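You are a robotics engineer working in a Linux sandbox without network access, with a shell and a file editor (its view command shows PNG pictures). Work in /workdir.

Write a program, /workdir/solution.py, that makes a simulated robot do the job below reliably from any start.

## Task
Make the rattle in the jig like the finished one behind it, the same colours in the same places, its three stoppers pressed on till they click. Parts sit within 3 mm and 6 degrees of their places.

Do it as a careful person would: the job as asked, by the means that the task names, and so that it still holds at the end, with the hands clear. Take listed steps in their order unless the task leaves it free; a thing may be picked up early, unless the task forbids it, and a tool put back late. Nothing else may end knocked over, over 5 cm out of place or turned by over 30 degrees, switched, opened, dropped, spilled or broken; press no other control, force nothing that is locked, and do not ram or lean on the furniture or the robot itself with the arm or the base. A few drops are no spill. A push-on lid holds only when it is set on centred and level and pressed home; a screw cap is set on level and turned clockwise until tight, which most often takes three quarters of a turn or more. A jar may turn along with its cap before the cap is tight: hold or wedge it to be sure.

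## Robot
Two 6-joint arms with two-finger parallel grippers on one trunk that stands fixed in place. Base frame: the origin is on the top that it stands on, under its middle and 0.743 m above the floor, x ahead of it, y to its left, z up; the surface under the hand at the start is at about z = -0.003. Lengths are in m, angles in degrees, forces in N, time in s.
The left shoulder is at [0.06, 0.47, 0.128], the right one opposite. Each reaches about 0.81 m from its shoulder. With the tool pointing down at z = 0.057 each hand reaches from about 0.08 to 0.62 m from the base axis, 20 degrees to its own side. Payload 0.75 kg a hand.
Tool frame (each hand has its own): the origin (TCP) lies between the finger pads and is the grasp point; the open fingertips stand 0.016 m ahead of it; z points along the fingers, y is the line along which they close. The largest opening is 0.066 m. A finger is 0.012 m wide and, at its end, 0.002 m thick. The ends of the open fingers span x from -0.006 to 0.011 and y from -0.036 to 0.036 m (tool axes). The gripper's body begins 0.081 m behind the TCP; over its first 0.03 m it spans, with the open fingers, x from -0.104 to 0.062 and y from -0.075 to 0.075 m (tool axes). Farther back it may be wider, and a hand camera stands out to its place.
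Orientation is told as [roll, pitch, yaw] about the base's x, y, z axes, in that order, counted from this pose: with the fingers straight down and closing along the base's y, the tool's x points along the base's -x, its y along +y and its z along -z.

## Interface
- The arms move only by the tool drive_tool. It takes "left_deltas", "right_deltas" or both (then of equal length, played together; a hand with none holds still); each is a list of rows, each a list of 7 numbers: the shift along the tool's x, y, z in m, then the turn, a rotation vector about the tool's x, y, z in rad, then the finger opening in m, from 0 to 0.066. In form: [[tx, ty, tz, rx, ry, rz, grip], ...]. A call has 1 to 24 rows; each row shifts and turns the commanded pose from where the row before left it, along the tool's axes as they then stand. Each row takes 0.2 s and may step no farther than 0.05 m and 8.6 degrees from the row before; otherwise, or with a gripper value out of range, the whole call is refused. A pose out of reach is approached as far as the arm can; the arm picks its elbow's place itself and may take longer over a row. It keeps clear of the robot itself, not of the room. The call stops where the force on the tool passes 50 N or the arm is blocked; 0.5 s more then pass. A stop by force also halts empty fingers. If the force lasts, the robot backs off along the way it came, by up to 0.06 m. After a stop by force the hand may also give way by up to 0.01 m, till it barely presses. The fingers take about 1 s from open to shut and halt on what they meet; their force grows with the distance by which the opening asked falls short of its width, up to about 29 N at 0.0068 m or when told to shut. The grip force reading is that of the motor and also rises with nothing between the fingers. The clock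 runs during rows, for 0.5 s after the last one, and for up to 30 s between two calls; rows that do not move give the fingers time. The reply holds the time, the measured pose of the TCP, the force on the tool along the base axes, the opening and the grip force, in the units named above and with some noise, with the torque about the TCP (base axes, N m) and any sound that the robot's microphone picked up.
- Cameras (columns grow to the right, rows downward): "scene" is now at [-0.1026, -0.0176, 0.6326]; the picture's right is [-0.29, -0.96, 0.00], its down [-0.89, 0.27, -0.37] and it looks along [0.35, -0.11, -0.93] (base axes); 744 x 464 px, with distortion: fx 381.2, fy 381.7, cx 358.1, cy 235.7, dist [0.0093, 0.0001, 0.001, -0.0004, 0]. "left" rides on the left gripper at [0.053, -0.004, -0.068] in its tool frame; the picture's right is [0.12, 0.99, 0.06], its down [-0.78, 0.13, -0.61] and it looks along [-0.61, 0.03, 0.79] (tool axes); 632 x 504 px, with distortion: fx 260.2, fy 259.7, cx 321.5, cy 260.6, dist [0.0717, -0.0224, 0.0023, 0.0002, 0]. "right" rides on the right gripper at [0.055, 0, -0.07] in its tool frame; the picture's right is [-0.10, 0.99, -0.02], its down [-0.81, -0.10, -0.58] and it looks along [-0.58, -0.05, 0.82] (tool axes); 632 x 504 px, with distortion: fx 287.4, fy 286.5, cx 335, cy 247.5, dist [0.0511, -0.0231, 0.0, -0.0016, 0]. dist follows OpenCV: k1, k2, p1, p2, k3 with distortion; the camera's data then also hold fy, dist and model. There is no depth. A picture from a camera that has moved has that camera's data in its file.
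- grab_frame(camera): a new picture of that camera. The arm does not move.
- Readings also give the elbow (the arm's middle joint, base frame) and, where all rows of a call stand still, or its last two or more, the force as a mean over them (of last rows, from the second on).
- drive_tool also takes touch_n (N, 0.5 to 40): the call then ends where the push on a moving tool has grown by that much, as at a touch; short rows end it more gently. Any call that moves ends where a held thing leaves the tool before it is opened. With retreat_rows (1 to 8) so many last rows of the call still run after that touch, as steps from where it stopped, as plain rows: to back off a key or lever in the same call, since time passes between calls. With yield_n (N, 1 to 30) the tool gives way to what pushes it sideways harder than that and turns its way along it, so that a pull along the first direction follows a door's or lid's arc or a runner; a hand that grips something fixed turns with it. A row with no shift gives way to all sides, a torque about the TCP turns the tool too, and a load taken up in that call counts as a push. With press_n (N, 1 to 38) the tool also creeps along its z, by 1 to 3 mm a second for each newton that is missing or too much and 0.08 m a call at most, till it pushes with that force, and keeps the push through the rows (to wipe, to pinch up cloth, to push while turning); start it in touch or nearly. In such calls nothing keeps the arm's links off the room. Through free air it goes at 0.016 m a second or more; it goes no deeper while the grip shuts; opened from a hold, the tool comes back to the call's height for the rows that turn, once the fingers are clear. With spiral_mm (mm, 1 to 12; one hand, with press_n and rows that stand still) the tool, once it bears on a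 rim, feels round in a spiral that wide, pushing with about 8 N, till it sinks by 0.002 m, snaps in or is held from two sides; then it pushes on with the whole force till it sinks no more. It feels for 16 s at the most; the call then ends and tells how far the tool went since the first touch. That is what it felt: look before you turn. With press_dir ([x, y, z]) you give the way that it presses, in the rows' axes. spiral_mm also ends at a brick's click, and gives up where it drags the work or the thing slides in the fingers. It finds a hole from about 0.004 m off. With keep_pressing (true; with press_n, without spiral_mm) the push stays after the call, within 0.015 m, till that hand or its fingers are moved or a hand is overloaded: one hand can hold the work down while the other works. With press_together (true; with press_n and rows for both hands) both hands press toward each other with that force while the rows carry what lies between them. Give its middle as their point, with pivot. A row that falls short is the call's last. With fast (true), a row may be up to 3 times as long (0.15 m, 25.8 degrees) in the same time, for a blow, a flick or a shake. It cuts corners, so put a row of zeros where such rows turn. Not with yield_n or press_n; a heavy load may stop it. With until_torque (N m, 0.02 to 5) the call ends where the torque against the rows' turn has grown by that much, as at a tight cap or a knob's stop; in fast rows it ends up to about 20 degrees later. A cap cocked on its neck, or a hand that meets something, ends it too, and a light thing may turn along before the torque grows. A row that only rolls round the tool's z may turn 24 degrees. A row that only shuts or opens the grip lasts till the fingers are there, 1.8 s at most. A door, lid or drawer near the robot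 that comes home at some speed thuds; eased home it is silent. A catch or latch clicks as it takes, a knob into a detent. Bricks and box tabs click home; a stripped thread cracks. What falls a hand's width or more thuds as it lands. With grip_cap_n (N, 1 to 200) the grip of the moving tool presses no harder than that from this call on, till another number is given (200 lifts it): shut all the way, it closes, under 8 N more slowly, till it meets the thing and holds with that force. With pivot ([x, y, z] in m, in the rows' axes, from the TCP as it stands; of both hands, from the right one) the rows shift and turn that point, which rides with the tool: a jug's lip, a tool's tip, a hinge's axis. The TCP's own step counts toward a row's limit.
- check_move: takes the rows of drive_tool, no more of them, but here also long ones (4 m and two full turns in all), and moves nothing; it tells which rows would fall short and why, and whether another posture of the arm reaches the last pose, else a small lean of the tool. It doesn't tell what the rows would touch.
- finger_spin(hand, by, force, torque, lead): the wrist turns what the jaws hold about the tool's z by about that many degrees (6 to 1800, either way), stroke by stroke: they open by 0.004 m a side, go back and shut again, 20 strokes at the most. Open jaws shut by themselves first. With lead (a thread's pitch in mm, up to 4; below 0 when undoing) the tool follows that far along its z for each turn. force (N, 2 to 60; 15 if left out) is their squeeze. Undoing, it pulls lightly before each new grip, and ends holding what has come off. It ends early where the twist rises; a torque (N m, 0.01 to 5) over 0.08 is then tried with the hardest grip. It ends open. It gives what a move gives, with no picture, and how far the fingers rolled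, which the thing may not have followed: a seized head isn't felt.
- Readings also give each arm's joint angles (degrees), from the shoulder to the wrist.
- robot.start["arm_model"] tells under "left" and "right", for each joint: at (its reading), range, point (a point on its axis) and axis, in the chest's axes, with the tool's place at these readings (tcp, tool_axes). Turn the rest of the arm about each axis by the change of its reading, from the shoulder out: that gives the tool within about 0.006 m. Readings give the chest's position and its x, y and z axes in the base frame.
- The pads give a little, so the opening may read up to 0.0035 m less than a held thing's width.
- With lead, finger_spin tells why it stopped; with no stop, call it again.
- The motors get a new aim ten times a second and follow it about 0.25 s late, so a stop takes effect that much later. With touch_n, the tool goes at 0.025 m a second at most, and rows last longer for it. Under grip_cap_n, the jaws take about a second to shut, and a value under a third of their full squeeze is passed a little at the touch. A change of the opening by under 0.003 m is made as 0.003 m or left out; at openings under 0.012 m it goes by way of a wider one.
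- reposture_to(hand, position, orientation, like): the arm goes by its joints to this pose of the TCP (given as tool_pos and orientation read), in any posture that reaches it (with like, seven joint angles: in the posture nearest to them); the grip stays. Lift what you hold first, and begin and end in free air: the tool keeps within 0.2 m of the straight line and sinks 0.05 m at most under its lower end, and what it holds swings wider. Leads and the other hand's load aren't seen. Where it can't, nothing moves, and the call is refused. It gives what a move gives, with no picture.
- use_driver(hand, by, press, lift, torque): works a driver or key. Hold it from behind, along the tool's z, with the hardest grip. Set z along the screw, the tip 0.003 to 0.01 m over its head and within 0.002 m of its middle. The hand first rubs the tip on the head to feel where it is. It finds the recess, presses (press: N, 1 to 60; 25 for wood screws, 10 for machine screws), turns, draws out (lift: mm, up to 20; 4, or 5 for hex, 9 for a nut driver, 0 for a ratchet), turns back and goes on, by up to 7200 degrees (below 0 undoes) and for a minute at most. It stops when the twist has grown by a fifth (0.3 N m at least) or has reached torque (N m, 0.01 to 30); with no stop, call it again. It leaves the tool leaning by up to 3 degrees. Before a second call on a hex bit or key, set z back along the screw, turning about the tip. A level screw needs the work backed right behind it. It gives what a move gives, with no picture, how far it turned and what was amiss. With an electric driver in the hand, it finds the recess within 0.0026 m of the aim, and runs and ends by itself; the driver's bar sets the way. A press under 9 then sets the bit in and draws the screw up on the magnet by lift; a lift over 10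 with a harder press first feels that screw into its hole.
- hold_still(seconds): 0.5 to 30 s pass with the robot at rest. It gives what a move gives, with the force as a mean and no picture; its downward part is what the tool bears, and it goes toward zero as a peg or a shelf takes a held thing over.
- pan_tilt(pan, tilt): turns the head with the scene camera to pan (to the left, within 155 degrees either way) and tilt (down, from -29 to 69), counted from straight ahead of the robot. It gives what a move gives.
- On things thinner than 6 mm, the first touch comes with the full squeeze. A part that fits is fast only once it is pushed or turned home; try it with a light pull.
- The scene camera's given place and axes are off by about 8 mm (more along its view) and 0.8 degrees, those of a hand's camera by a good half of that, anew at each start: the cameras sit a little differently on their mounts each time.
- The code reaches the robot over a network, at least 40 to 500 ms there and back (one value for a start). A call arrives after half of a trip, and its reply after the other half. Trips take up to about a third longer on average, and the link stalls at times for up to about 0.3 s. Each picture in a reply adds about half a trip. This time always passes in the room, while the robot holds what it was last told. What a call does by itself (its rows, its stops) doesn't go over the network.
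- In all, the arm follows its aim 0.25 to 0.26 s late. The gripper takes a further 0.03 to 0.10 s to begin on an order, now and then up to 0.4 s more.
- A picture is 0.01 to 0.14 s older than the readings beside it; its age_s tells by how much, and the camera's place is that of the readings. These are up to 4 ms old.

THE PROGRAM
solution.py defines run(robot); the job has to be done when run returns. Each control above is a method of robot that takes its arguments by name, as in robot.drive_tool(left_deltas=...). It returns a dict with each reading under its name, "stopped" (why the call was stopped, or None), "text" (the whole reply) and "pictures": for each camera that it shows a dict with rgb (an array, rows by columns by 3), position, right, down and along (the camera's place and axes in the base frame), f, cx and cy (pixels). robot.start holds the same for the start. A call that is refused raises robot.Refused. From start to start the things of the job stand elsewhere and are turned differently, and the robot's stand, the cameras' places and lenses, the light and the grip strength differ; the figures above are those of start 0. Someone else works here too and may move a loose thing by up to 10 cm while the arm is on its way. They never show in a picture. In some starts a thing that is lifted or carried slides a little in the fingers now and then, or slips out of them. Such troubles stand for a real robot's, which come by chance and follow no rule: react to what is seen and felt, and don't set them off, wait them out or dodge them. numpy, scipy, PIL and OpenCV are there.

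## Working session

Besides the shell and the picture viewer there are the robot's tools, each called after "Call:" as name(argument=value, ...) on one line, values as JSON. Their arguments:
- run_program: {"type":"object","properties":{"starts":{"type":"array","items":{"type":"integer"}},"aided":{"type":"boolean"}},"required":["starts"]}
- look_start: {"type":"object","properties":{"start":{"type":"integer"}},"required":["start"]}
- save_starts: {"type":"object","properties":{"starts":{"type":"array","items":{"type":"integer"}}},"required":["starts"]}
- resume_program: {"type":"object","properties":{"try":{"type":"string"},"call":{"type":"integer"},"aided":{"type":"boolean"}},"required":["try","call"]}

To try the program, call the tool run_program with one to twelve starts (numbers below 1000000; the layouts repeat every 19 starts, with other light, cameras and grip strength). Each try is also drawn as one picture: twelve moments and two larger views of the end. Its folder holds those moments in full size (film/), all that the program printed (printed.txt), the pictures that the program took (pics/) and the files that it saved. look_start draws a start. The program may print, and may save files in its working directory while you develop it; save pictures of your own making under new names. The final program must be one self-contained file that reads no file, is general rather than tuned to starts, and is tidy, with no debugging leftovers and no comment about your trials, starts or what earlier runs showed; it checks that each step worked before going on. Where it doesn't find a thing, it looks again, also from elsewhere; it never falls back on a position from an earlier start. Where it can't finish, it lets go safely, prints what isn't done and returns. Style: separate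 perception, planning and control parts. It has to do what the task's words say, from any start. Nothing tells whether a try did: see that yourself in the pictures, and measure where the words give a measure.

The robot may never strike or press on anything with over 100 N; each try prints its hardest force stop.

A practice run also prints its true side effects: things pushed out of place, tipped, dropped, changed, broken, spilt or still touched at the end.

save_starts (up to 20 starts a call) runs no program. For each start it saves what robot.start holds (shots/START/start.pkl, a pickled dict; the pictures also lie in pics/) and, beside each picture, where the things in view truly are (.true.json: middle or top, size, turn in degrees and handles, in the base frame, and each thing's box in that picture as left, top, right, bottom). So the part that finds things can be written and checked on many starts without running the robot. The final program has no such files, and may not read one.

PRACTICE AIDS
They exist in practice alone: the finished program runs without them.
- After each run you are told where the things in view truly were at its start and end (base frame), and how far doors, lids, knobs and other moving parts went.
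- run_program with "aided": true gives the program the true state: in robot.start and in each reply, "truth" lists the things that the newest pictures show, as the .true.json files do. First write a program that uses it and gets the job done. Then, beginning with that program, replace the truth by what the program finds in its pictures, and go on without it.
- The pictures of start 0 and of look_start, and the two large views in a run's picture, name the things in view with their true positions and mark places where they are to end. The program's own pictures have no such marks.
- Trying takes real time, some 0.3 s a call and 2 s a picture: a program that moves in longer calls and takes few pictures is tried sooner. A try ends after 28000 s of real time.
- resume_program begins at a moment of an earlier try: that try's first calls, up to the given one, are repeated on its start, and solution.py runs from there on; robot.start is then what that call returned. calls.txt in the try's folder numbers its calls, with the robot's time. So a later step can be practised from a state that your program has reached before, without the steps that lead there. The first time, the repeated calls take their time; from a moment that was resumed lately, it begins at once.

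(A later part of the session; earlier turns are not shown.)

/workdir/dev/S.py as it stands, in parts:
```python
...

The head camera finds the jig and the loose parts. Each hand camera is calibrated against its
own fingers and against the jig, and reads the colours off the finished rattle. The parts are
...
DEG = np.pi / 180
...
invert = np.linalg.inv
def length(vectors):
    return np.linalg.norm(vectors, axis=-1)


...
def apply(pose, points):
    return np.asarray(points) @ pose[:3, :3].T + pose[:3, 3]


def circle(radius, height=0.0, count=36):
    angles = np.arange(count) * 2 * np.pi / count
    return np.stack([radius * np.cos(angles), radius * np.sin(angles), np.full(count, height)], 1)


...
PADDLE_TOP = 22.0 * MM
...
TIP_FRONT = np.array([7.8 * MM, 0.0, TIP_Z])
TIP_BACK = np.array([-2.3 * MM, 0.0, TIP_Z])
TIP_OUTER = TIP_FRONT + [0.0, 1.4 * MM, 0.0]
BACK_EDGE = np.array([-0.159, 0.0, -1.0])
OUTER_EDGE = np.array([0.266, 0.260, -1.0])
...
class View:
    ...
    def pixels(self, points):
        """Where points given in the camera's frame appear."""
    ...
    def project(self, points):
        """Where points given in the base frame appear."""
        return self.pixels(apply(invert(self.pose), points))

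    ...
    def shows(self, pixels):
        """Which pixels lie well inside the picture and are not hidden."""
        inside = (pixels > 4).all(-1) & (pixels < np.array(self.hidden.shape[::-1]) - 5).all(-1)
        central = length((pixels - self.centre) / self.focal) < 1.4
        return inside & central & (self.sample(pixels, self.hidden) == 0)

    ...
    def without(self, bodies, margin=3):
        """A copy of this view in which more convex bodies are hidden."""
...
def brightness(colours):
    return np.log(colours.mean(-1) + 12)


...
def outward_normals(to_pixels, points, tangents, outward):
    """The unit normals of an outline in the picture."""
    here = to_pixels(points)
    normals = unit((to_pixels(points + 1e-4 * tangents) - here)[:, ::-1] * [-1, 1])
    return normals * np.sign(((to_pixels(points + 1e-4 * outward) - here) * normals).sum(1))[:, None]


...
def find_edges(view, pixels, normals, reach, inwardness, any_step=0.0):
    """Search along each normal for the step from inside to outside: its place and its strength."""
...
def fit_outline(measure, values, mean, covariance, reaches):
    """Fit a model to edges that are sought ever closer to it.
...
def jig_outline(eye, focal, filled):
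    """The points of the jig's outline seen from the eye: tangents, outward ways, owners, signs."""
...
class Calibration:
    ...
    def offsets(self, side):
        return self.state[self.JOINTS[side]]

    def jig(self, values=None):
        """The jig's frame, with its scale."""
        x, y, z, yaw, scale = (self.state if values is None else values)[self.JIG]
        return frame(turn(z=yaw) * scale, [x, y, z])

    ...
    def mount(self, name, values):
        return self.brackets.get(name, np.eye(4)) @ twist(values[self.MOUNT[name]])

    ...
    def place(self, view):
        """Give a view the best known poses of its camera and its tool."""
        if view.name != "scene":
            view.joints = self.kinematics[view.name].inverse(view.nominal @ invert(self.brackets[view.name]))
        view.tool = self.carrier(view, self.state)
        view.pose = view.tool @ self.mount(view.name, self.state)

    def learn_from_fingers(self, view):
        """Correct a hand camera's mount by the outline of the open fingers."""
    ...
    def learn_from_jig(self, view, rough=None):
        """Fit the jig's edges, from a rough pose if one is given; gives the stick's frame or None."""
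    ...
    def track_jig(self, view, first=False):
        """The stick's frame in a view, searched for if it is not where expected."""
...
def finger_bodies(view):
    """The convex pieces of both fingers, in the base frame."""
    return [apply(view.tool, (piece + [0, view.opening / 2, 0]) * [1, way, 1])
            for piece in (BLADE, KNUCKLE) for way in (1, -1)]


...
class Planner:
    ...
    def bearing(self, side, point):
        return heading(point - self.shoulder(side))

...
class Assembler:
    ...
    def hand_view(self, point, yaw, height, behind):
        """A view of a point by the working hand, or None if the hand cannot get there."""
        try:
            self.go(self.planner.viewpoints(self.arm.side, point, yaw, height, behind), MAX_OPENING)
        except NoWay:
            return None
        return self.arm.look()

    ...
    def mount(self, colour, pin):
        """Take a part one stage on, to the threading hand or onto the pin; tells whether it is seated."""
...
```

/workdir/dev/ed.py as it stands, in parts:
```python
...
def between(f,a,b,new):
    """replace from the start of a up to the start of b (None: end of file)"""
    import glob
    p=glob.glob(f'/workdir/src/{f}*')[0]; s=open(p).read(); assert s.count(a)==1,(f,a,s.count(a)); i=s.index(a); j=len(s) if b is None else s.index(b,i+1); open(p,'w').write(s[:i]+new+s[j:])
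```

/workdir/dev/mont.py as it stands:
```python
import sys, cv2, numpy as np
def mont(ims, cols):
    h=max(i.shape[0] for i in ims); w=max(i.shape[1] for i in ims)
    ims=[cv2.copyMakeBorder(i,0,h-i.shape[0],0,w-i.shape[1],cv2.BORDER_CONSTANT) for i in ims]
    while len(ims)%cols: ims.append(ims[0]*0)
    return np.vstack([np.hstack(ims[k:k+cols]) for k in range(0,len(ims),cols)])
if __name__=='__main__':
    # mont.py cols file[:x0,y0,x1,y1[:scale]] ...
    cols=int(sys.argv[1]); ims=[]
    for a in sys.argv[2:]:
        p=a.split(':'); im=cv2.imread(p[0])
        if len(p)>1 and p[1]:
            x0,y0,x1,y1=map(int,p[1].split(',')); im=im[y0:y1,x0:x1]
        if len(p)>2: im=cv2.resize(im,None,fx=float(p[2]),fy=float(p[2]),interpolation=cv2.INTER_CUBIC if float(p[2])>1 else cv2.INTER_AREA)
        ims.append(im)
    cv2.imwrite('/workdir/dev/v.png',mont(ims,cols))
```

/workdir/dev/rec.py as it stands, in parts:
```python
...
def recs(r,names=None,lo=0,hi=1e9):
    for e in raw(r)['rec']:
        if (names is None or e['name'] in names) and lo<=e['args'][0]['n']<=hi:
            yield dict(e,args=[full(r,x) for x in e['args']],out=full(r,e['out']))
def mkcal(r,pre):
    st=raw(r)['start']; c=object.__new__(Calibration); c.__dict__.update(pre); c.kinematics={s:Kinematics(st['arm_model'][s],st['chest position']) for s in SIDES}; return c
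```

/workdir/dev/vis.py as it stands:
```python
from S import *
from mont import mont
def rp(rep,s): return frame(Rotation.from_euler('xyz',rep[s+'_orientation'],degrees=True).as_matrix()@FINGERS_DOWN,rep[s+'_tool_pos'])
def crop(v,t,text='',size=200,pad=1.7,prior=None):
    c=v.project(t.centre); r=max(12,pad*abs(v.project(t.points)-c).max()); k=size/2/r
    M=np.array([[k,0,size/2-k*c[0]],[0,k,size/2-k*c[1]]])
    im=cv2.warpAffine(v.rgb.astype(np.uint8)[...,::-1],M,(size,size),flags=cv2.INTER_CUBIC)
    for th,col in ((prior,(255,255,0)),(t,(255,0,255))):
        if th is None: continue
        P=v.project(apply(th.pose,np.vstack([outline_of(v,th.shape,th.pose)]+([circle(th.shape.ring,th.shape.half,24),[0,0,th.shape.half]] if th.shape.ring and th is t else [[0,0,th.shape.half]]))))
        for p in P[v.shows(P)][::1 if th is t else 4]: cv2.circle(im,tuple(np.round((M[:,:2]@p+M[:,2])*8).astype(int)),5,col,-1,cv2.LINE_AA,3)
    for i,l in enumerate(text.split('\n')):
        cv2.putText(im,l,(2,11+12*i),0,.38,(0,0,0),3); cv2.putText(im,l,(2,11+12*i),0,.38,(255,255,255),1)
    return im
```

```bash
cd /workdir && cat src/30* && cat dev/rec.py && ls dev
```

```text
# ======================================================================================
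# Perception: pictures and edge fitting
# ======================================================================================


class View:
    """A picture with its lens; pose is the best known place of its camera."""

    def __init__(self, name, picture):
        self.name = name
        self.rgb = np.asarray(picture["rgb"], np.float32)
        self.focal = np.array([picture["f"], picture.get("fy", picture["f"])])
        self.centre = np.array([picture["cx"], picture["cy"]])
        self.distortion = np.array(picture.get("dist", np.zeros(5)), float)
        axes = np.transpose([picture["right"], picture["down"], picture["along"]])
        self.nominal = frame(Rotation.from_matrix(axes).as_matrix(), picture["position"])
        self.pose = self.nominal
        self.hidden = np.zeros(self.rgb.shape[:2], np.uint8)
        self.joints = self.tool = self.opening = None
        self.cache = {}

    def pixels(self, points):
        """Where points given in the camera's frame appear."""
        flat = points[..., :2] / np.maximum(points[..., 2:], 0.01)
        x, y = np.moveaxis(np.clip(flat, -2, 2), -1, 0)
        k1, k2, p1, p2, k3 = self.distortion
        r2 = np.minimum(x * x + y * y, 2.5)
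        gain = 1 + r2 * (k1 + r2 * (k2 + r2 * k3))
        skew = np.stack([2 * p1 * x * y + p2 * (r2 + 2 * x * x), 2 * p2 * x * y + p1 * (r2 + 2 * y * y)], -1)
        return (flat * gain[..., None] + skew) * self.focal + self.centre

    def project(self, points):
        """Where points given in the base frame appear."""
        return self.pixels(apply(invert(self.pose), points))

    def sample(self, pixels, image=None):
        image = self.rgb if image is None else image
        grid = np.asarray(pixels, np.float32).reshape(len(pixels), -1, 2)
        values = cv2.remap(image, grid, None, cv2.INTER_LINEAR, borderMode=cv2.BORDER_REPLICATE)
        return values.reshape(pixels.shape[:-1] + image.shape[2:])

    def shows(self, pixels):
        """Which pixels lie well inside the picture and are not hidden."""
        inside = (pixels > 4).all(-1) & (pixels < np.array(self.hidden.shape[::-1]) - 5).all(-1)
        central = length((pixels - self.centre) / self.focal) < 1.4
        return inside & central & (self.sample(pixels, self.hidden) == 0)

    def hide(self, points, margin=3):
        """Mark the picture of a convex body as of no use."""
        points = apply(invert(self.pose), points)
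        front, behind = points[points[:, 2] > 0.01][:, None], points[points[:, 2] <= 0.01]
        cut = front + (behind - front) * (front[..., 2:] - 0.01) / (front - behind)[..., 2:]
        if len(front):
            hull = cv2.convexHull(np.round(self.pixels(np.vstack([*front, *cut]))).astype(np.int32))
            cv2.fillConvexPoly(self.hidden, hull, 255)
            cv2.polylines(self.hidden, [hull], True, 255, 2 * margin + 1)

    def without(self, bodies, margin=3):
        """A copy of this view in which more convex bodies are hidden."""
        other = object.__new__(View)
        other.__dict__.update(self.__dict__, hidden=self.hidden.copy())
        for points in bodies:
            other.hide(points, margin)
        return other


def warmth(colours):
    """Positive on wood, near zero on grey, negative on the table."""
    return (colours[..., 0] - colours[..., 2]) / (colours[..., 0] + colours[..., 2] + 20)


def brightness(colours):
    return np.log(colours.mean(-1) + 12)


def chroma(colours):
    """Red against green and green against blue: much the same in light and in shade."""
    return (colours[..., :2] - colours[..., 1:]) / (colours[..., :2] + colours[..., 1:] + 16)


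def silhouette(points, eye, count):
    """Evenly spread points on the outline of a convex body that is seen from the eye."""
    rays = (points - eye) @ turn_between(-UP, unit(points.mean(0) - eye))
    flat = rays[:, :2] / rays[:, 2:]
    order = cv2.convexHull(flat.astype(np.float32), returnPoints=False)[:, 0]
    order = np.r_[order, order[0]]
    way = np.r_[0, np.cumsum(length(np.diff(flat[order], axis=0)))]
    return np.stack([np.interp(np.arange(count) / count * way[-1], way, values) for values in points[order].T], 1)


def outward_normals(to_pixels, points, tangents, outward):
    """The unit normals of an outline in the picture."""
    here = to_pixels(points)
    normals = unit((to_pixels(points + 1e-4 * tangents) - here)[:, ::-1] * [-1, 1])
    return normals * np.sign(((to_pixels(points + 1e-4 * outward) - here) * normals).sum(1))[:, None]


def profiles(view, pixels, normals, reach):
    """The colours along each normal, pixel by pixel."""
    lines = pixels[:, None] + normals[:, None] * np.arange(-reach, reach + 1)[:, None]
    along = (normals[:, ::-1] * [-1, 1])[:, None]
    return sum(view.sample(lines + side * along) for side in (-1, 0, 1)) / 3


def summit(values, peak):
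    """The place of each row's peak, to a fraction of a column."""
    before, top, after = (values[np.arange(len(peak)), peak + k] for k in (-1, 0, 1))
    return peak + np.clip(0.5 * (after - before) / np.maximum(2 * top - before - after, 1e-3), -1, 1)


def find_edges(view, pixels, normals, reach, inwardness, any_step=0.0):
    """Search along each normal for the step from inside to outside: its place and its strength."""
    colours = profiles(view, pixels, normals, reach + 3)
    level, logs = (uniform_filter1d(values, 3, 1) for values in (inwardness(colours), np.log(colours + 30)))
    drop = level[:, 1:-5] - level[:, 5:-1] + any_step * length(logs[:, 2:-4] - logs[:, 4:-2])
    best = (drop * np.exp(-0.35 * np.linspace(-1, 1, 2 * reach + 1) ** 2)).argmax(1)
    rows = np.arange(len(best))
    slope = length(colours[:, 2:] - colours[:, :-2])
    peak = best + 1 + slope[rows[:, None], best[:, None] + [1, 2, 3]].argmax(1)
    return pixels + normals * (summit(slope, peak) - reach - 2)[:, None], drop[rows, best]


def find_ridges(view, pixels, normals, reach):
    """Search along each normal for a thin white line: its place and its strength."""
    level = uniform_filter1d(profiles(view, pixels, normals, reach + 4).min(-1), 3, 1)
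    ridge = level[:, 3:-3] - (level[:, :-6] + level[:, 6:]) / 2
    peak = 1 + ridge[:, 1:-1].argmax(1)
    strength = (level[:, 3:-3] + 30) / (np.maximum(level[:, :-6], level[:, 6:]) + 30) - 1
    return pixels + normals * (summit(ridge, peak) - reach - 1)[:, None], strength[np.arange(len(peak)), peak]


def solve(residuals, values, mean, covariance, tolerance, rounds=3):
    """Robust least squares with a Gaussian prior: the best values and their covariance."""
    prior = invert(covariance)
    for _ in range(rounds):
        errors = residuals(values)
        slopes = np.stack([residuals(values + step) - errors for step in 1e-6 * np.eye(len(values))], 1) / 1e-6
        change = np.zeros(len(values))
        for _ in range(4):
            weighted = slopes.T / (1 + ((errors + slopes @ change) / tolerance) ** 2)
            information = weighted @ slopes + prior
            change = -np.linalg.solve(information, weighted @ errors + prior @ (values - mean))
        values = values + change
    return values, invert(information)


@dataclass
class Fit:
    values: np.ndarray
    covariance: np.ndarray
    matched: int = 0
    tried: int = 1

    @property
    def quality(self):
        return self.matched / self.tried


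def fit_outline(measure, values, mean, covariance, reaches):
    """Fit a model to edges that are sought ever closer to it.

    measure(values, reach) gives the number of edge points sought and a function that tells, for
    any values, by how many pixels the model misses those that were found.
    """
    fit = Fit(values, covariance)
    for reach in reaches:
        tried, residuals = measure(fit.values, reach)
        if tried < 8:
            return Fit(values, covariance)
        best, spread = solve(residuals, fit.values, mean, covariance, max(0.6, reach / 4), rounds=2)
        fit = Fit(best, spread, int((abs(residuals(best)) < 1.0).sum()), tried)
    return fit
from vis import *
import pickle,glob
def rundir(r):
    a,b=r.split(':'); return f'/workdir/runs/{int(a):03d}_start{b}'
_c={}
import functools
@functools.cache
def picmap(r):
    calls=[int(l.split()[0]) for l in open(rundir(r)+'/calls.txt') if 'grab_frame' in l]
    files=sorted((f for f in glob.glob(rundir(r)+'/pics/*.png') if '/000_' not in f),key=lambda f:int(f.split('/')[-1].split('_')[0]))
    if len(calls)!=len(files): print('pics',len(files),'grabs',len(calls))
    return dict(zip(calls,files))
def picfile(r,n): return picmap(r)[n]
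def mkview(r,d):
    v=object.__new__(View); v.__dict__.update(d); v.hidden=cv2.imdecode(d['hidden'],0); f=picfile(r,d['n'])
    if f not in _c:
        if len(_c)>20: _c.clear()
        _c[f]=(cv2.imread(f)[...,::-1].astype(np.float32),{})
    v.rgb,v.cache=_c[f]; return v
def full(r,x):
    if isinstance(x,dict) and 'focal' in x: return mkview(r,x)
    if isinstance(x,tuple) and len(x) in (3,4) and isinstance(x[0],str): return Thing(*x)
    return x
@functools.cache
def raw(r): return pickle.load(open(rundir(r)+'/rec.pkl','rb'))
def recs(r,names=None,lo=0,hi=1e9):
    for e in raw(r)['rec']:
        if (names is None or e['name'] in names) and lo<=e['args'][0]['n']<=hi:
            yield dict(e,args=[full(r,x) for x in e['args']],out=full(r,e['out']))
def mkcal(r,pre):
    st=raw(r)['start']; c=object.__new__(Calibration); c.__dict__.update(pre); c.kinematics={s:Kinematics(st['arm_model'][s],st['chest position']) for s in SIDES}; return c
S.py
ba0.py
ba1.py
ba_007_start14.pkl
ba_007_start19.pkl
ba_007_start3.pkl
ba_007_start4.pkl
bad.py
base.py
build.py
dbg.py
ed.py
err1.py
exp1.py
exp2.py
exp3.py
exp4.py
exp5.py
fing.py
fits.py
fr.py
layouts.pkl
ld.py
lg.py
m0.png
m1.png
m2.png
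m3.png
m4.png
mont.py
pics.py
plot.py
pr.py
pr2.py
rec.py
st.py
t1.py
t10.py
t11.py
t12.py
t13.py
t14.py
t15.py
t16.py
t17.py
t18.py
t19.py
t2.py
t20.py
t21.py
t3.py
t4.py
t5.py
t6.py
t7.py
t8.py
t9.py
v.png
vis.py
```

```bash
cd /workdir && cat dev/dbg.py 2>/dev/null | head -150; cat dev/build.py
```

```text
# ---------------------------------------------------------------- debug hooks (never in the final file)
import pickle, time, traceback, copy, sys
np.set_printoptions(linewidth=220, suppress=True, precision=1)
_ERR = []; _LOG = []; _REC = []; _N = [0]; _TRUTH = {}
def log(*a): _LOG.append(' '.join(str(x) for x in a))
def _short(a):
    if isinstance(a, Thing): return f'<{a.colour} {a.centre*1e3} ax{a.axis*57.3} q{a.score:.2f}>'
    if isinstance(a, Grasp): return f'<grasp {_short(a.pose)} w{a.opening*1e3:.0f} c{a.cost:.1f}>'
    if isinstance(a, View): return f'view{a.n}'
    if isinstance(a, np.ndarray) and a.shape == (4, 4): return f'{a[:3,3]*1e3}y{facing(a)*57.3:.0f}t{a[:2,2]*57.3}'
    if isinstance(a, np.ndarray): return str(a*1e3) if a.size < 7 else 'arr'
    if isinstance(a, float): return f'{a:.4g}'
    if isinstance(a, (list, tuple)): return '[' + ' '.join(_short(x) for x in a[:8]) + ']'
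    return str(a)[:60] if isinstance(a, (str, int, bool, type(None), np.bool_)) else ''
class _Spy:
    def __init__(s, r): s.r = r; s.start = r.start; s.Refused = r.Refused
    def __getattr__(s, name):
        def call(**kw):
            _N[0] += 1
            rep = getattr(s.r, name)(**kw)
            known = ('left_', 'right_', 'chest', 'head', 'clock', 'stopped', 'text', 'pictures', 'truth', 'taken', 'left joints', 'right joints')
            extra = {k: v for k, v in rep.items() if not k.startswith(known)}
            if name == 'drive_tool':
                for side in SIDES:
                    if side + '_deltas' in kw:
                        log(f'    #{_N[0]} t{rep["clock"]:.0f} {side[0]} n{len(kw[side+"_deltas"])}', np.array(rep[side+'_tool_pos'])*1e3, rep[side+'_orientation'], 'F', rep[side+'_ft_force'],
                            f'w{kw[side+"_deltas"][-1][6]*1e3:.1f}>{rep[side+"_opening"]*1e3:.1f}/{rep[side+"_finger_force"]}', {k: v for k, v in kw.items() if 'deltas' not in k} or '', rep['stopped'] or '', extra or '')
                if 'press_n' in kw: log('      TEXT', [l for l in rep['text'].split('\n') if not l.startswith(known)])
            elif extra: log('    extra', extra)
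            for t in rep.get('truth') or []: _TRUTH.setdefault(_N[0], []).append(t)
            return rep
        return call
_vi = View.__init__
def _vinit(s, *a): _vi(s, *a); s.n = _N[0]
View.__init__ = _vinit
def _lite(v):
    if not isinstance(v, View): return (v.colour, v.pose.copy(), v.score, v.spread) if isinstance(v, Thing) else v
    d = {k: x for k, x in v.__dict__.items() if k not in ('rgb', 'cache', 'hidden')}; d['hidden'] = cv2.imencode('.png', v.hidden)[1]; return d
_DEPTH = []; _SNAP = []
def _plain(x):
    if isinstance(x, Thing): return ('THING', x.colour, x.pose.copy(), x.score, x.spread.copy())
    if isinstance(x, (list, tuple)): return type(x)(map(_plain, x))
    return copy.deepcopy(x)
def _unplain(x):
    if isinstance(x, tuple) and len(x) == 5 and isinstance(x[0], str) and x[0] == 'THING': return Thing(*x[1:])
    if isinstance(x, (list, tuple)): return type(x)(map(_unplain, x))
    return x
def _objs(j): return [j, j.calibration, j.bench, j.arms['left'], j.arms['right']]
def _snap(j, name, args):
    skip = ('robot', 'calibration', 'bench', 'planner', 'arms', 'arm', 'kinematics')
    _SNAP.append(dict(n=_N[0], name=name, args=_plain(args), side=j.arm.side, state=[{k: _plain(v) for k, v in o.__dict__.items() if k not in skip} for o in _objs(j)]))
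def _restore(j, snap):
    for o, d in zip(_objs(j), snap['state']): o.__dict__.update({k: _unplain(v) for k, v in d.items()})
    j.arm = j.arms[snap['side']]; _N[0] = snap['n']
    args = list(_unplain(snap['args']))
    return [min(j.bench.parts, key=lambda p: length(p.centre - a.centre)) if isinstance(a, Thing) else a for a in args]
def _trace(owner, name, quiet_in=(), rec=False, enter=False):
    f = owner[name] if isinstance(owner, dict) else getattr(owner, name, None)
    if f is None: return
    def g(*a, **k):
        quiet = any(q in _DEPTH for q in quiet_in)
        if enter and name in ('mount', 'pick', 'thread', 'set_down', 'press_home', 'recover', 'find', 'pass_on', 'finish', 'turn_over'): _snap(a[0], name, a[1:])
        if enter: log(' ' * len(_DEPTH) + f'>{name}', *map(_short, a))
        pre = copy.deepcopy({q: x for q, x in a[0].__dict__.items() if q != 'kinematics'}) if rec and isinstance(a[0], Calibration) else None
        args = [_lite(x) for x in a[pre is not None:]] if rec else None
        _DEPTH.append(name); t = time.process_time()
        try: r = f(*a, **k)
        except Exception as e:
            if not getattr(e, 'told', 0): log('!!', name, repr(e)); e.told = 1; _ERR.append(f'{_N[0]}{name}')
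            raise
        finally: _DEPTH.pop()
        if rec and not quiet: _REC.append(dict(name=name, ctx=list(_DEPTH), args=args, pre=pre, out=_lite(r), q=_LASTFIT[0]))
        if name == 'check_held': log('      held', _short(a[0].held))
        if name == 'aim': log('      aim-pose', (r - a[0].arm.pose)[:3, 3] * 1e3)
        if not quiet and not (name == 'locate_part' and r is None) and (not enter or r is not None): log(' ' * len(_DEPTH) + f'{name}', *([] if enter else map(_short, a[:3 if name != 'fit_thing' else 2])), '->', _short(r), _LASTFIT[0] if rec else '', f'{time.process_time()-t:.1f}s')
        return r
    if isinstance(owner, dict): owner[name] = g
    else: setattr(owner, name, g)
_LASTFIT = [None]; _fo = fit_outline
def fit_outline(*a):
    f = _fo(*a); _LASTFIT[0] = f'{f.matched}/{f.tried}' + (f' wob{f.values[35:44]*np.r_[[57.3]*3,[1e3]*5,57.3]} tab{f.values[32]*1e3:.1f} s{f.values[34]:.3f}' if len(f.values) > 40 else f' sw{f.values[6]:.2f}'); return f
_trace(globals(), 'fit_thing', ('locate_part',), True); _trace(globals(), 'locate_part', (), True)
for _n in ('learn_from_jig', 'learn_from_fingers'): _trace(Calibration, _n, (), True)
for _n in ('find_stand', 'read_pattern', 'find_boards'): _trace(Bench, _n)

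for _n, _f in list(vars(Assembler).items()):
    if callable(_f) and _n not in ('__init__', 'work_with', 'assemble', 'park', 'insist', 'hand_view', 'follow_leads', 'straddle'): _trace(Assembler, _n, enter=True)
_af = Arm.follow
def _follow(s, path, *a, **k):
    r = _af(s, path, *a, **k); log('      miss', (s.pose - path[-1])[:3, 3] * 1e3, 'dq*10', (s.joints + s.calibration.offsets(s.side) - s.kinematics.inverse(path[-1])) * 573, 'lag', s.lag / s.PLAY); return r
Arm.follow = _follow
_ai = Assembler.__init__; _JOB = []
def _ainit(s, r): _ai(s, r); _JOB.append(s)
Assembler.__init__ = _ainit
_run = run
def run(robot):
    try: _run(_Spy(robot))
    except BaseException: log(traceback.format_exc()); print(traceback.format_exc()[-90:])
    finally:
        open('log.txt', 'w').write('\n'.join(_LOG))
        pickle.dump(dict(rec=_REC, snap=_SNAP, truth=_TRUTH, start={k: v for k, v in robot.start.items() if k != 'pictures'}), open('rec.pkl', 'wb'))
        print('calls', _N[0], 'cpu', round(time.process_time()), 'filled', _JOB[0].calibration.filled, *_ERR[:12])
import sys,glob,os
os.chdir('/workdir')
src='\n\n'.join(open(f).read() for f in sorted(glob.glob('src/*.py')))
open('dev/S.py','w').write(src)
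if len(sys.argv)>1:
    extra=''.join('\n\n'+open(f'dev/{a}.py').read() for a in sys.argv[1:] if a!='final')
    open('solution.py','w').write(src+extra)
print(src.count('\n'),'lines')
```

```bash
cd /workdir
cd dev && cat vis.py && cat > jf.py <<'E'
# overlay of the recorded jig fits: jf.py RUN n n n
from rec import *
import sys
r=sys.argv[1]; ims=[]
for n in map(int,sys.argv[2:]):
    e=list(recs(r,['learn_from_jig'],n,n))[-1]
    v=e['args'][0]; c=mkcal(r,e['pre']); c.place(v)
    st=c.learn_from_jig(*e['args'])
    im=np.ascontiguousarray(v.rgb[...,::-1].astype(np.uint8))
    pose=st if st is not None else c.jig()
    pts=jig_outline(apply(invert(pose),v.pose[:3,3]),v.focal[0],c.filled)[0]
    px=v.project(apply(pose,pts))
    for p in px[v.shows(px)]: cv2.circle(im,tuple(np.round(p).astype(int)),1,(255,0,255),-1)
    cv2.putText(im,f'{n} {e["q"][:8]}',(5,20),0,.7,(255,0,255),2); ims.append(im)
cv2.imwrite('v.png',mont(ims,min(3,len(ims))))
E
python3 jf.py 20:4 7 21 23 25 28 30
```

```text
from S import *
from mont import mont
def rp(rep,s): return frame(Rotation.from_euler('xyz',rep[s+'_orientation'],degrees=True).as_matrix()@FINGERS_DOWN,rep[s+'_tool_pos'])
def crop(v,t,text='',size=200,pad=1.7,prior=None):
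    c=v.project(t.centre); r=max(12,pad*abs(v.project(t.points)-c).max()); k=size/2/r
    M=np.array([[k,0,size/2-k*c[0]],[0,k,size/2-k*c[1]]])
    im=cv2.warpAffine(v.rgb.astype(np.uint8)[...,::-1],M,(size,size),flags=cv2.INTER_CUBIC)
    for th,col in ((prior,(255,255,0)),(t,(255,0,255))):
        if th is None: continue
        P=v.project(apply(th.pose,np.vstack([outline_of(v,th.shape,th.pose)]+([circle(th.shape.ring,th.shape.half,24),[0,0,th.shape.half]] if th.shape.ring and th is t else [[0,0,th.shape.half]]))))
        for p in P[v.shows(P)][::1 if th is t else 4]: cv2.circle(im,tuple(np.round((M[:,:2]@p+M[:,2])*8).astype(int)),5,col,-1,cv2.LINE_AA,3)
    for i,l in enumerate(text.split('\n')):
        cv2.putText(im,l,(2,11+12*i),0,.38,(0,0,0),3); cv2.putText(im,l,(2,11+12*i),0,.38,(255,255,255),1)
    return im
```

View /workdir/dev/v.png

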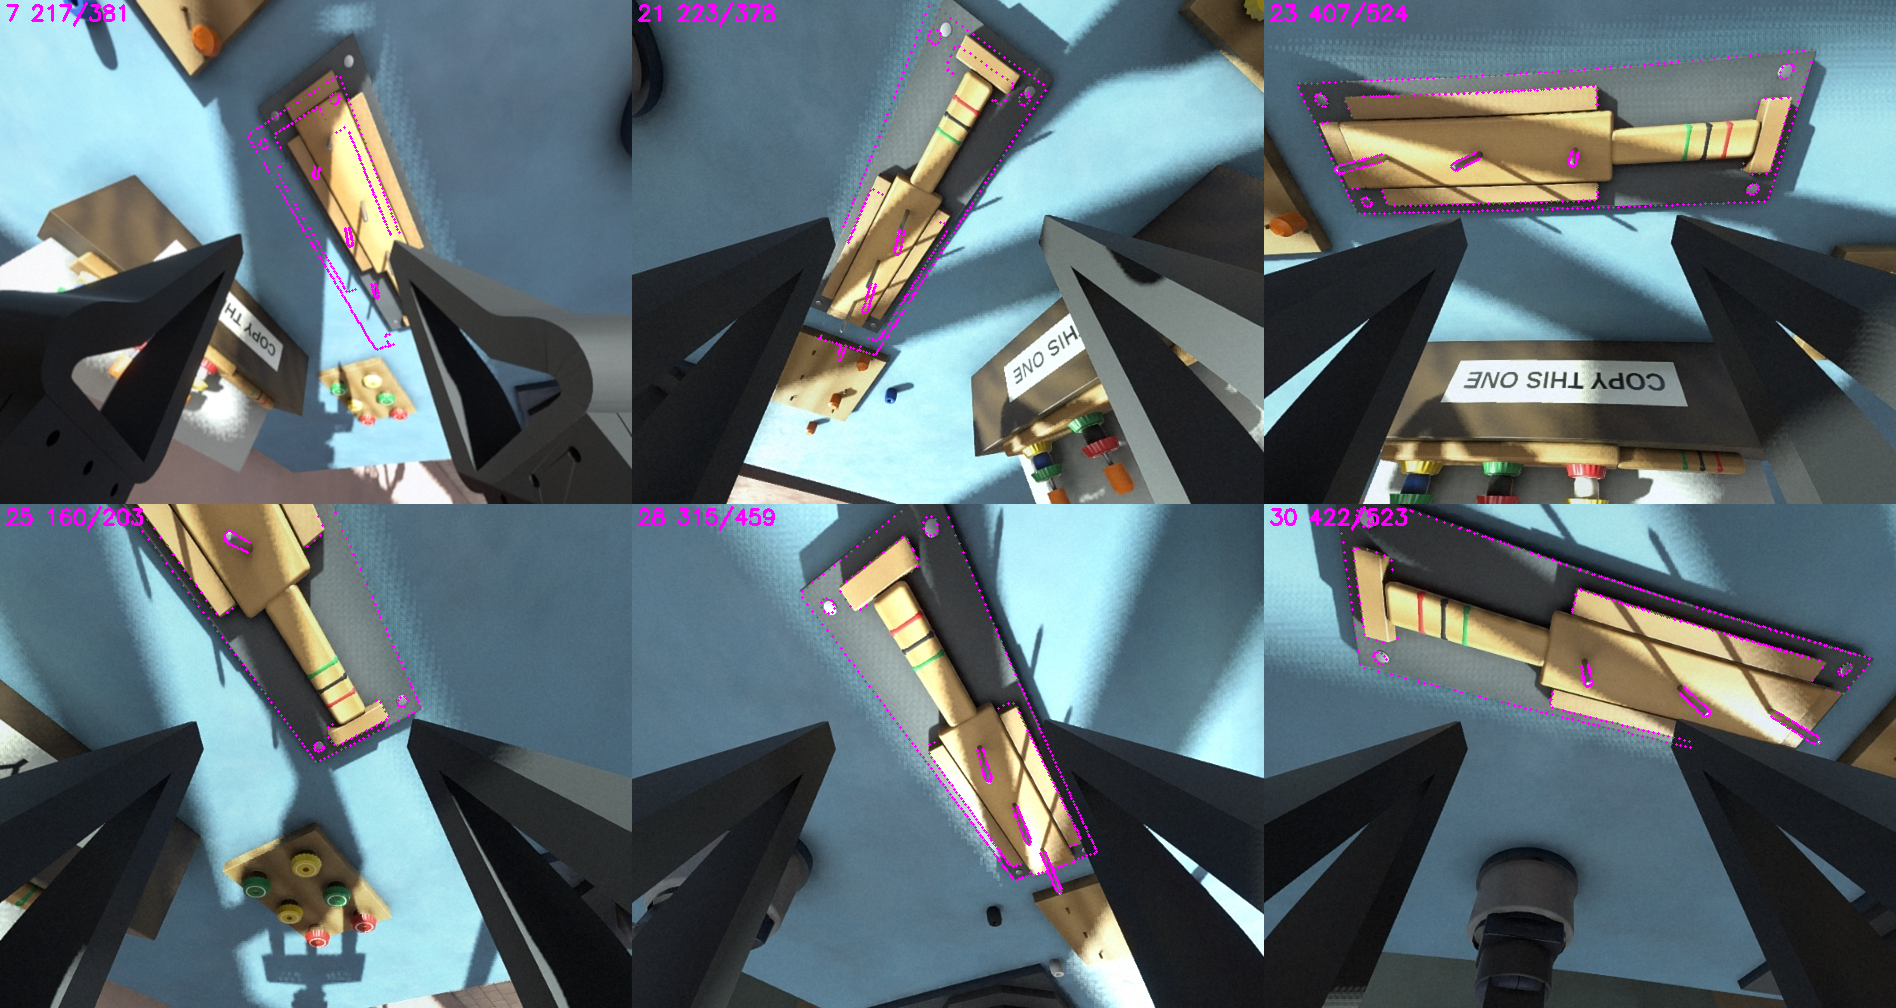

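```bash
cd /workdir/dev && cat > t22.py <<'E'
from rec import *
import S,sys
np.set_printoptions(linewidth=200,precision=2,suppress=True)
r=sys.argv[1]
es=list(recs(r,['learn_from_jig','learn_from_fingers'],0,34))
last=[None]; fo=S.fit_outline
def f2(*a):
    f=fo(*a); last[0]=f; return f
S.fit_outline=f2
ims=[]
for skip in (False,True):
    c=mkcal(r,es[0]['pre']); c.state=c.state.copy()
    done=set()
    for e in es:
        v=e['args'][0]; c.place(v)
        if e['name']=='learn_from_fingers':
            if not (skip and v.name=='left'):
                ok=c.learn_from_fingers(v); print('fingers',v.name,ok,c.state[c.MOUNT[v.name]]*np.r_[[57.3]*3,[1e3]*3])
        elif v.n not in done:
            done.add(v.n)
            st=c.track_jig(v,first=len(e['args'])>1); f=last[0]
            if v.name=='left':print(v.n,st is not None,f.matched,f.tried,f.values[35:41]*np.r_[[57.3]*3,[1e3]*3],c.state[c.MOUNT[v.name]]*np.r_[[57.3]*3,[1e3]*3],c.offsets('left')*57.3)
        if v.name=='left' and (v.n in(23,32)):
            im=np.ascontiguousarray(v.rgb[...,::-1].astype(np.uint8))
            for b in finger_bodies(v)[:2]:
                cv2.polylines(im,[cv2.convexHull(np.round(v.project(b)).astype(np.int32))],True,(255,0,255),1)
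            ims.append(im[150:400,60:560])
cv2.imwrite('v.png',mont(ims,2))
E
python3 t22.py 20:4
```

```text
fingers right True [ 0.33 -0.79 -0.09 -4.07  3.32 -7.05]
fingers left True [-0.74  0.59 -2.03 -5.72 -1.32 19.37]
21 False 223 378 [-0.01  0.07 -0.01 -0.19 -0.04 -0.15] [-0.74  0.59 -2.03 -5.72 -1.32 19.37] [0. 0. 0. 0. 0. 0.]
23 True 407 524 [ 0.    0.01  0.   -0.01  0.   -0.07] [-0.7   0.59 -2.03 -5.71 -1.26 19.35] [ 2.46 -1.16 -0.68 -5.32  1.01  1.04]
25 True 160 203 [ 0.07  0.24  0.08  1.39 -0.45 -0.22] [ 0.27  0.89 -1.91 -6.04 -0.04 18.95] [ 2.5  -0.53 -1.79 -4.73  0.64  1.81]
28 True 315 459 [-0.28  0.05  0.06  0.84  3.32 -0.65] [ 0.66  1.34 -1.77 -6.55  0.49 18.73] [ 2.32 -0.77 -1.94 -4.68  0.78  1.04]
30 True 422 523 [-0.   -0.04  0.01  1.02  2.3  -0.07] [ 0.59  1.31 -1.72 -6.47  0.39 18.72] [ 2.59 -0.51 -1.96 -4.92  0.77  1.5 ]
32 True 392 491 [-0.09 -0.16 -0.19 -0.03  0.96  0.3 ] [ 0.53  1.31 -1.71 -6.47  0.32 18.74] [ 2.56 -0.57 -2.15 -4.83  0.97  1.44]
fingers right True [ 0.33 -0.79 -0.09 -4.07  3.32 -7.05]
21 True 270 368 [ 0.    0.01 -0.   -0.05 -0.   -0.01] [ 0.13 -0.02 -0.15 -0.04  1.61  2.58] [ 1.56  0.13 -0.26 -4.4  -1.42 -2.25]
23 True 412 524 [ 0.03  0.01  0.05 -0.04  0.1   0.07] [ 0.38 -0.1  -0.15  0.42  4.01  6.4 ] [ 2.02 -0.04 -0.35 -4.49 -1.33 -1.3 ]
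25 True 160 204 [ 0.01 -0.01  0.01 -0.27 -0.23 -0.13] [ 0.35 -0.17 -0.15 -0.51  3.39  7.93] [ 1.99 -0.29 -0.37 -4.46 -1.   -1.64]
28 True 340 474 [ 0.02 -0.11  0.05 -0.04  0.05 -0.33] [ 0.15 -0.16 -0.14 -0.41  3.09  7.39] [ 2.03 -0.28 -0.32 -4.68 -0.96 -1.65]
30 True 428 524 [-0.04 -0.13  0.01 -0.04 -0.36 -0.31] [ 0.07 -0.08 -0.1  -0.78  2.67  7.82] [ 2.06 -0.38 -0.36 -4.82 -0.8  -1.68]
32 True 375 486 [-0.01 -0.08 -0.18 -0.08  0.31  0.05] [ 0.04 -0.1  -0.11 -0.66  1.87  9.04] [ 2.04 -0.47 -0.48 -4.77 -0.6  -1.72]
```

View /workdir/dev/v.png

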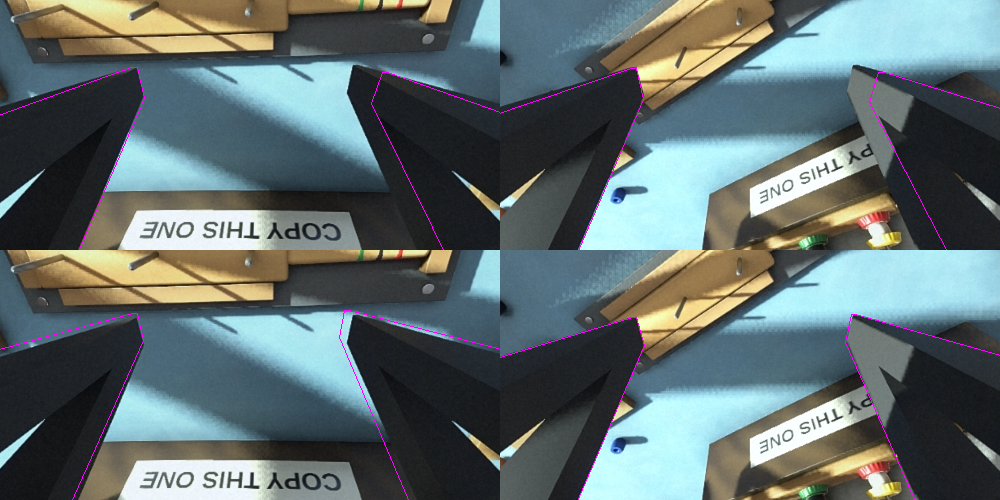

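```bash
cd /workdir && cat dev/ed.py && python3 - <<'E'
import sys; sys.path.insert(0,'dev')
from ed import *
between('32','    def learn_from_fingers','    def learn_from_jig','''    def learn_from_fingers(self, views):
        """Correct a hand camera's mount by the open fingers' outline, which alone stays sharp in the views' mean."""
        view = views[0].without([])
        view.rgb, opening = np.mean([one.rgb for one in views], 0), np.mean([one.opening for one in views])
        edges = [(TIP_FRONT, TIP_BACK - TIP_FRONT, [0, -1, 1], 10), (TIP_BACK, 0.04 * BACK_EDGE, [-1, -1, 0], 20),
                 (TIP_OUTER, 0.018 * OUTER_EDGE, [1, 0, 1], 16)]
        finger = np.concatenate([[(start + [0, opening / 2, 0] + share * way, way, out)
                                  for share in np.linspace(0.12, 0.88, count)] for start, way, out, count in edges])
        points, tangents, outward = np.concatenate([finger, finger * [1, -1, 1]]).transpose(1, 0, 2)

        def to_pixels(values, some):
            return view.pixels(apply(invert(self.mount(view.name, values)), some))

        def measure(values, reach):
            found, drop = find_edges(view, to_pixels(values, points), normals, reach, lambda c: -brightness(c))
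            return len(points), lambda v: ((to_pixels(v, points) - found) * normals).sum(1)[drop > 0.1]

        normals = outward_normals(lambda some: to_pixels(self.state, some), points, tangents, outward)
        fit = fit_outline(measure, self.state, self.state, self.covariance, (14, 7, 4, 3))
        if fit.quality > 0.75:
            self.state, self.covariance = fit.values, fit.covariance
        return fit.quality > 0.75

''')
between('60','        fingers_seen, good_views = False, 0','    def read_pattern','''        views, fitted = [], 0
        for x, swerve, height in ((near, 0, 0.22), (far, 60, 0.18), (near, 120, 0.18), (near, -60, 0.18), (far, -100, 0.18),
                                  (far, 30, 0.25), (near, -30, 0.25), (near, 90, 0.2), (far, 0, 0.18)):
            point = apply(calibration.jig(), [x, 0, PADDLE_TOP])
            view = self.hand_view(point, self.planner.bearing(side, point) + swerve * DEG + self.variation, height, height / 4)
            if view is not None:
                views.append(view)
                fitted += calibration.track_jig(view, first=fitted == 0) is not None
            if fitted >= 5:
                break
        return fitted >= 3 and calibration.learn_from_fingers(views)

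''')
E
python3 dev/build.py; sed -n '/def calibrate/,/def read_pattern/p' src/60*| head -12; cd dev; cat > t22.py <<'E'
from rec import *
import S,sys,glob,os
np.set_printoptions(linewidth=200,precision=1,suppress=True)
last=[None]; fo=S.fit_outline
def f2(*a):
    f=fo(*a); last[0]=f; return f
S.fit_outline=f2
U=np.r_[[57.3]*3,[1e3]*3]
for d in sorted(sum((glob.glob(f'../runs/{int(a):03d}_*') for a in sys.argv[1:]),[])):
  r=d[8:11]+':'+d.split('start')[1]
  try: es=list(recs(r,['learn_from_jig'],0,45))
  except Exception as x: print(r,repr(x)); continue
  c=mkcal(r,es[0]['pre']); c.state=c.state.copy()
  v=es[0]['args'][0]; c.place(v); c.learn_from_jig(*es[0]['args'])
  vs={e['args'][0].n:e['args'][0] for e in es if 'calibrate' in e['ctx']}
  for side in dict.fromkeys(v.name for v in vs.values()):
    views=[v for v in vs.values() if v.name==side]; n=0; q=[]; w=[]
    for v in views:
        c.place(v); v.hidden[:]=0; v=v.without(finger_bodies(v))
        ok=c.track_jig(v,first=n==0) is not None; n+=ok; q.append(round(last[0].quality*100)); w.append(abs(last[0].values[35:41]*U).max())
    tips=np.array([TIP_FRONT,TIP_BACK])+[0,.033,0]; tips=np.vstack([tips,tips*[1,-1,1]])
    px=lambda: v.pixels(apply(invert(c.mount(side,c.state)),tips))
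    a=px(); ok=c.learn_from_fingers(views)
    print(r,side,q,'wob %.1f'%max(w),ok,last[0].matched,'moved px',length(px()-a),c.state[c.MOUNT[side]]*U)
E
python3 t22.py 20 19 18 15 14 13
```

```text
def sub(f,a,b):
    import glob
    p=glob.glob(f'/workdir/src/{f}*')[0]; s=open(p).read(); assert s.count(a)==1,(f,a,s.count(a)); open(p,'w').write(s.replace(a,b))
def between(f,a,b,new):
    """replace from the start of a up to the start of b (None: end of file)"""
    import glob
    p=glob.glob(f'/workdir/src/{f}*')[0]; s=open(p).read(); assert s.count(a)==1,(f,a,s.count(a)); i=s.index(a); j=len(s) if b is None else s.index(b,i+1); open(p,'w').write(s[:i]+new+s[j:])
1691 lines
    def calibrate(self, side):
        """Show a hand's camera the jig from several sides."""
        self.work_with(side)
        calibration = self.calibration
        near, far = (0.09, 0.0) if side == self.planner.threading_side() else (-0.09, -0.03)
        views, fitted = [], 0
        for x, swerve, height in ((near, 0, 0.22), (far, 60, 0.18), (near, 120, 0.18), (near, -60, 0.18), (far, -100, 0.18),
                                  (far, 30, 0.25), (near, -30, 0.25), (near, 90, 0.2), (far, 0, 0.18)):
            point = apply(calibration.jig(), [x, 0, PADDLE_TOP])
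            view = self.hand_view(point, self.planner.bearing(side, point) + swerve * DEG + self.variation, height, height / 4)
            if view is not None:
                views.append(view)
013:0 right [11, 95, 93, 91, 96, 87] wob 0.3 True 92 moved px [1.9 1.7 2.4 2.1] [-0.   0.5  0.2  0.1  2.   1.5]
013:0 left [80, 88, 86, 87, 86] wob 1.0 True 92 moved px [2.6 2.3 2.1 1.9] [-0.   0.1  0.2  0.7 -2.7 -7.9]
013:1 right [76, 98, 87, 89, 84] wob 0.3 True 92 moved px [3.2 3.  3.6 3.4] [-0.1  0.5  0.5 -4.6  1.2 -5.6]
013:1 left [70, 76, 70, 83, 87] wob 0.8 True 87 moved px [1.7 1.6 0.2 0.3] [ -0.1  -0.   -0.1  -3.3   2.3 -10.2]
013:10 left [86, 88, 92, 83, 89, 87] wob 0.7 True 92 moved px [3.7 3.8 2.8 3. ] [-0.1 -0.1  0.5 -2.4 -0.8 -4.2]
013:10 right [20, 92, 82, 87, 89, 91] wob 0.8 True 76 moved px [1.3 1.4 1.  1.1] [-0.1 -0.2  0.2  2.   1.5  2.8]
013:13 right [16, 57, 93, 91, 93, 82] wob 0.3 True 90 moved px [2.2 2.  1.7 1.4] [-0.1 -0.1  0.1 -5.3  2.4 -0.6]
013:13 left [43, 89, 73, 85, 86] wob 0.7 True 84 moved px [4.7 5.2 6.  6.1] [ 0.1  0.3 -0.6 -4.6 -3.  -5.7]
013:14 right [23, 98, 90, 85, 88, 90] wob 0.2 True 92 moved px [2.4 2.3 2.2 2.1] [ 0.5 -0.1  0.1  1.7  0.1 -1.7]
013:14 left [83, 83, 76, 80, 86] wob 0.6 True 92 moved px [2.2 2.1 1.2 1.3] [-0.2  0.2 -0.3 -2.2  0.9 -4. ]
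013:6 right [93, 82, 95, 92, 89] wob 0.4 True 92 moved px [5.  5.1 5.1 5.1] [ 0.1 -0.   0.2  1.2  0.6 -5.2]
013:6 left [87, 89, 79, 86, 92] wob 0.5 True 86 moved px [5.4 5.5 5.9 6. ] [-0.5 -0.1  0.2 -1.3 -1.7  8. ]
014:14 right [29, 56, 91, 87, 90, 85] wob 0.2 True 92 moved px [2.1 2.1 1.6 1.7] [ 0.5 -0.1  0.1  1.8  0.1 -1.6]
014:14 left [83, 83, 79, 78, 87] wob 0.6 True 92 moved px [1.  0.7 1.5 1.3] [-0.2  0.2 -0.3 -2.2  0.9 -4. ]
015:1 right [78, 99, 87, 86, 85] wob 0.4 True 92 moved px [2.9 2.8 3.2 3. ] [ 0.   0.5  0.5 -4.6  1.3 -5.6]
015:1 left [85, 74, 67, 82, 86] wob 1.0 True 88 moved px [1.1 0.9 0.8 0.7] [ -0.1  -0.   -0.1  -3.3   2.3 -10.2]
015:10 left [88, 82, 89, 79, 85, 87] wob 0.5 True 92 moved px [3.2 3.1 1.9 2. ] [-0.1 -0.1  0.5 -2.3 -0.8 -4.2]
015:10 right [35, 87, 78, 86, 89, 90] wob 0.7 True 76 moved px [7.1 7.4 7.7 7.9] [-0.1 -0.2  0.2  2.1  1.6  2.8]
015:14 right [33, 98, 91, 85, 91, 89] wob 0.2 True 92 moved px [2.2 2.1 1.9 1.9] [ 0.5 -0.1  0.1  1.7  0.1 -1.7]
015:14 left [84, 80, 76, 78, 89] wob 0.5 True 92 moved px [0.9 0.8 1.3 1.2] [-0.2  0.2 -0.3 -2.2  1.  -4. ]
015:6 right [94, 76, 97, 91, 89] wob 0.5 True 92 moved px [5.4 5.5 5.5 5.6] [ 0.2  0.1  0.3  0.9  0.7 -5.2]
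015:6 left [87, 87, 80, 87, 93] wob 0.5 True 86 moved px [3.7 3.8 4.1 4.2] [-0.5 -0.1  0.2 -1.3 -1.8  8. ]
018:6 FileNotFoundError(2, 'No such file or directory')
019:14 left [83, 80, 80, 79, 88] wob 0.5 True 92 moved px [2.1 1.9 3.3 3. ] [-0.2  0.1 -0.3 -2.   1.  -4. ]
019:6 left [80, 85, 80, 86, 92] wob 0.3 True 86 moved px [4.2 4.3 4.8 4.9] [-0.5 -0.1  0.2 -1.2 -1.7  8. ]
020:0 right [11, 94, 92, 90, 94, 89] wob 0.5 True 92 moved px [2.  1.7 2.2 1.8] [0.  0.5 0.2 0.1 2.1 1.5]
020:0 left [84, 86, 90, 86, 87] wob 1.0 True 92 moved px [2.1 1.9 1.7 1.5] [ 0.   0.1  0.2  0.7 -2.6 -7.9]
020:13 right [16, 58, 84, 89, 91, 77, 93] wob 0.3 True 86 moved px [3.3 2.8 1.8 1.2] [-0.2 -0.   0.1 -5.5  2.3 -0.7]
020:13 left [43, 88, 74, 85, 86, 81] wob 0.7 True 80 moved px [4.  4.5 5.8 5.9] [ 0.1  0.2 -0.5 -4.4 -3.  -5.7]
020:16 right [18, 55, 91, 65, 87, 95, 86] wob 0.4 True 84 moved px [5.8 5.7 3.9 4.3] [ 0.1 -0.2 -0.2 -5.4 -1.9  5. ]
020:16 left [83, 84, 84, 89, 89] wob 0.6 True 92 moved px [2.  1.8 1.8 1.6] [-0.2  0.1 -0.  -0.7  0.8 -6.9]
020:4 right [82, 72, 86, 85, 77, 78] wob 0.6 True 88 moved px [2.5 1.9 3.1 2.6] [-0.3 -0.2 -0.1 -5.2  2.2 -7.1]
020:4 left [59, 59, 19, 79, 81, 75] wob 0.2 True 90 moved px [6.4 6.2 4.3 4.5] [-0.2  0.  -0.3 -1.   1.3  9.5]
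020:5 right [54, 96, 97, 90, 85, 93] wob 0.2 True 84 moved px [4.1 4.4 5.  5.1] [ 0.2  0.   0.5 -1.5 -0.4  6.5]
020:5 left [59, 78, 84, 90, 91, 82] wob 0.5 True 92 moved px [1.9 1.8 2.3 2.1] [ 0.6 -0.2 -0.4 -0.6  1.6 -2.4]
020:7 right [21, 59, 91, 91, 87, 86, 86] wob 0.3 True 92 moved px [3.1 2.8 2.3 2.1] [-0.2  0.2  0.5  0.1 -0.3 -6. ]
020:7 left [79, 89, 85, 77, 89] wob 0.4 True 88 moved px [2.5 2.4 1.1 1.4] [-0.3  0.1 -0.2  1.2  0.5 -1.4]
```

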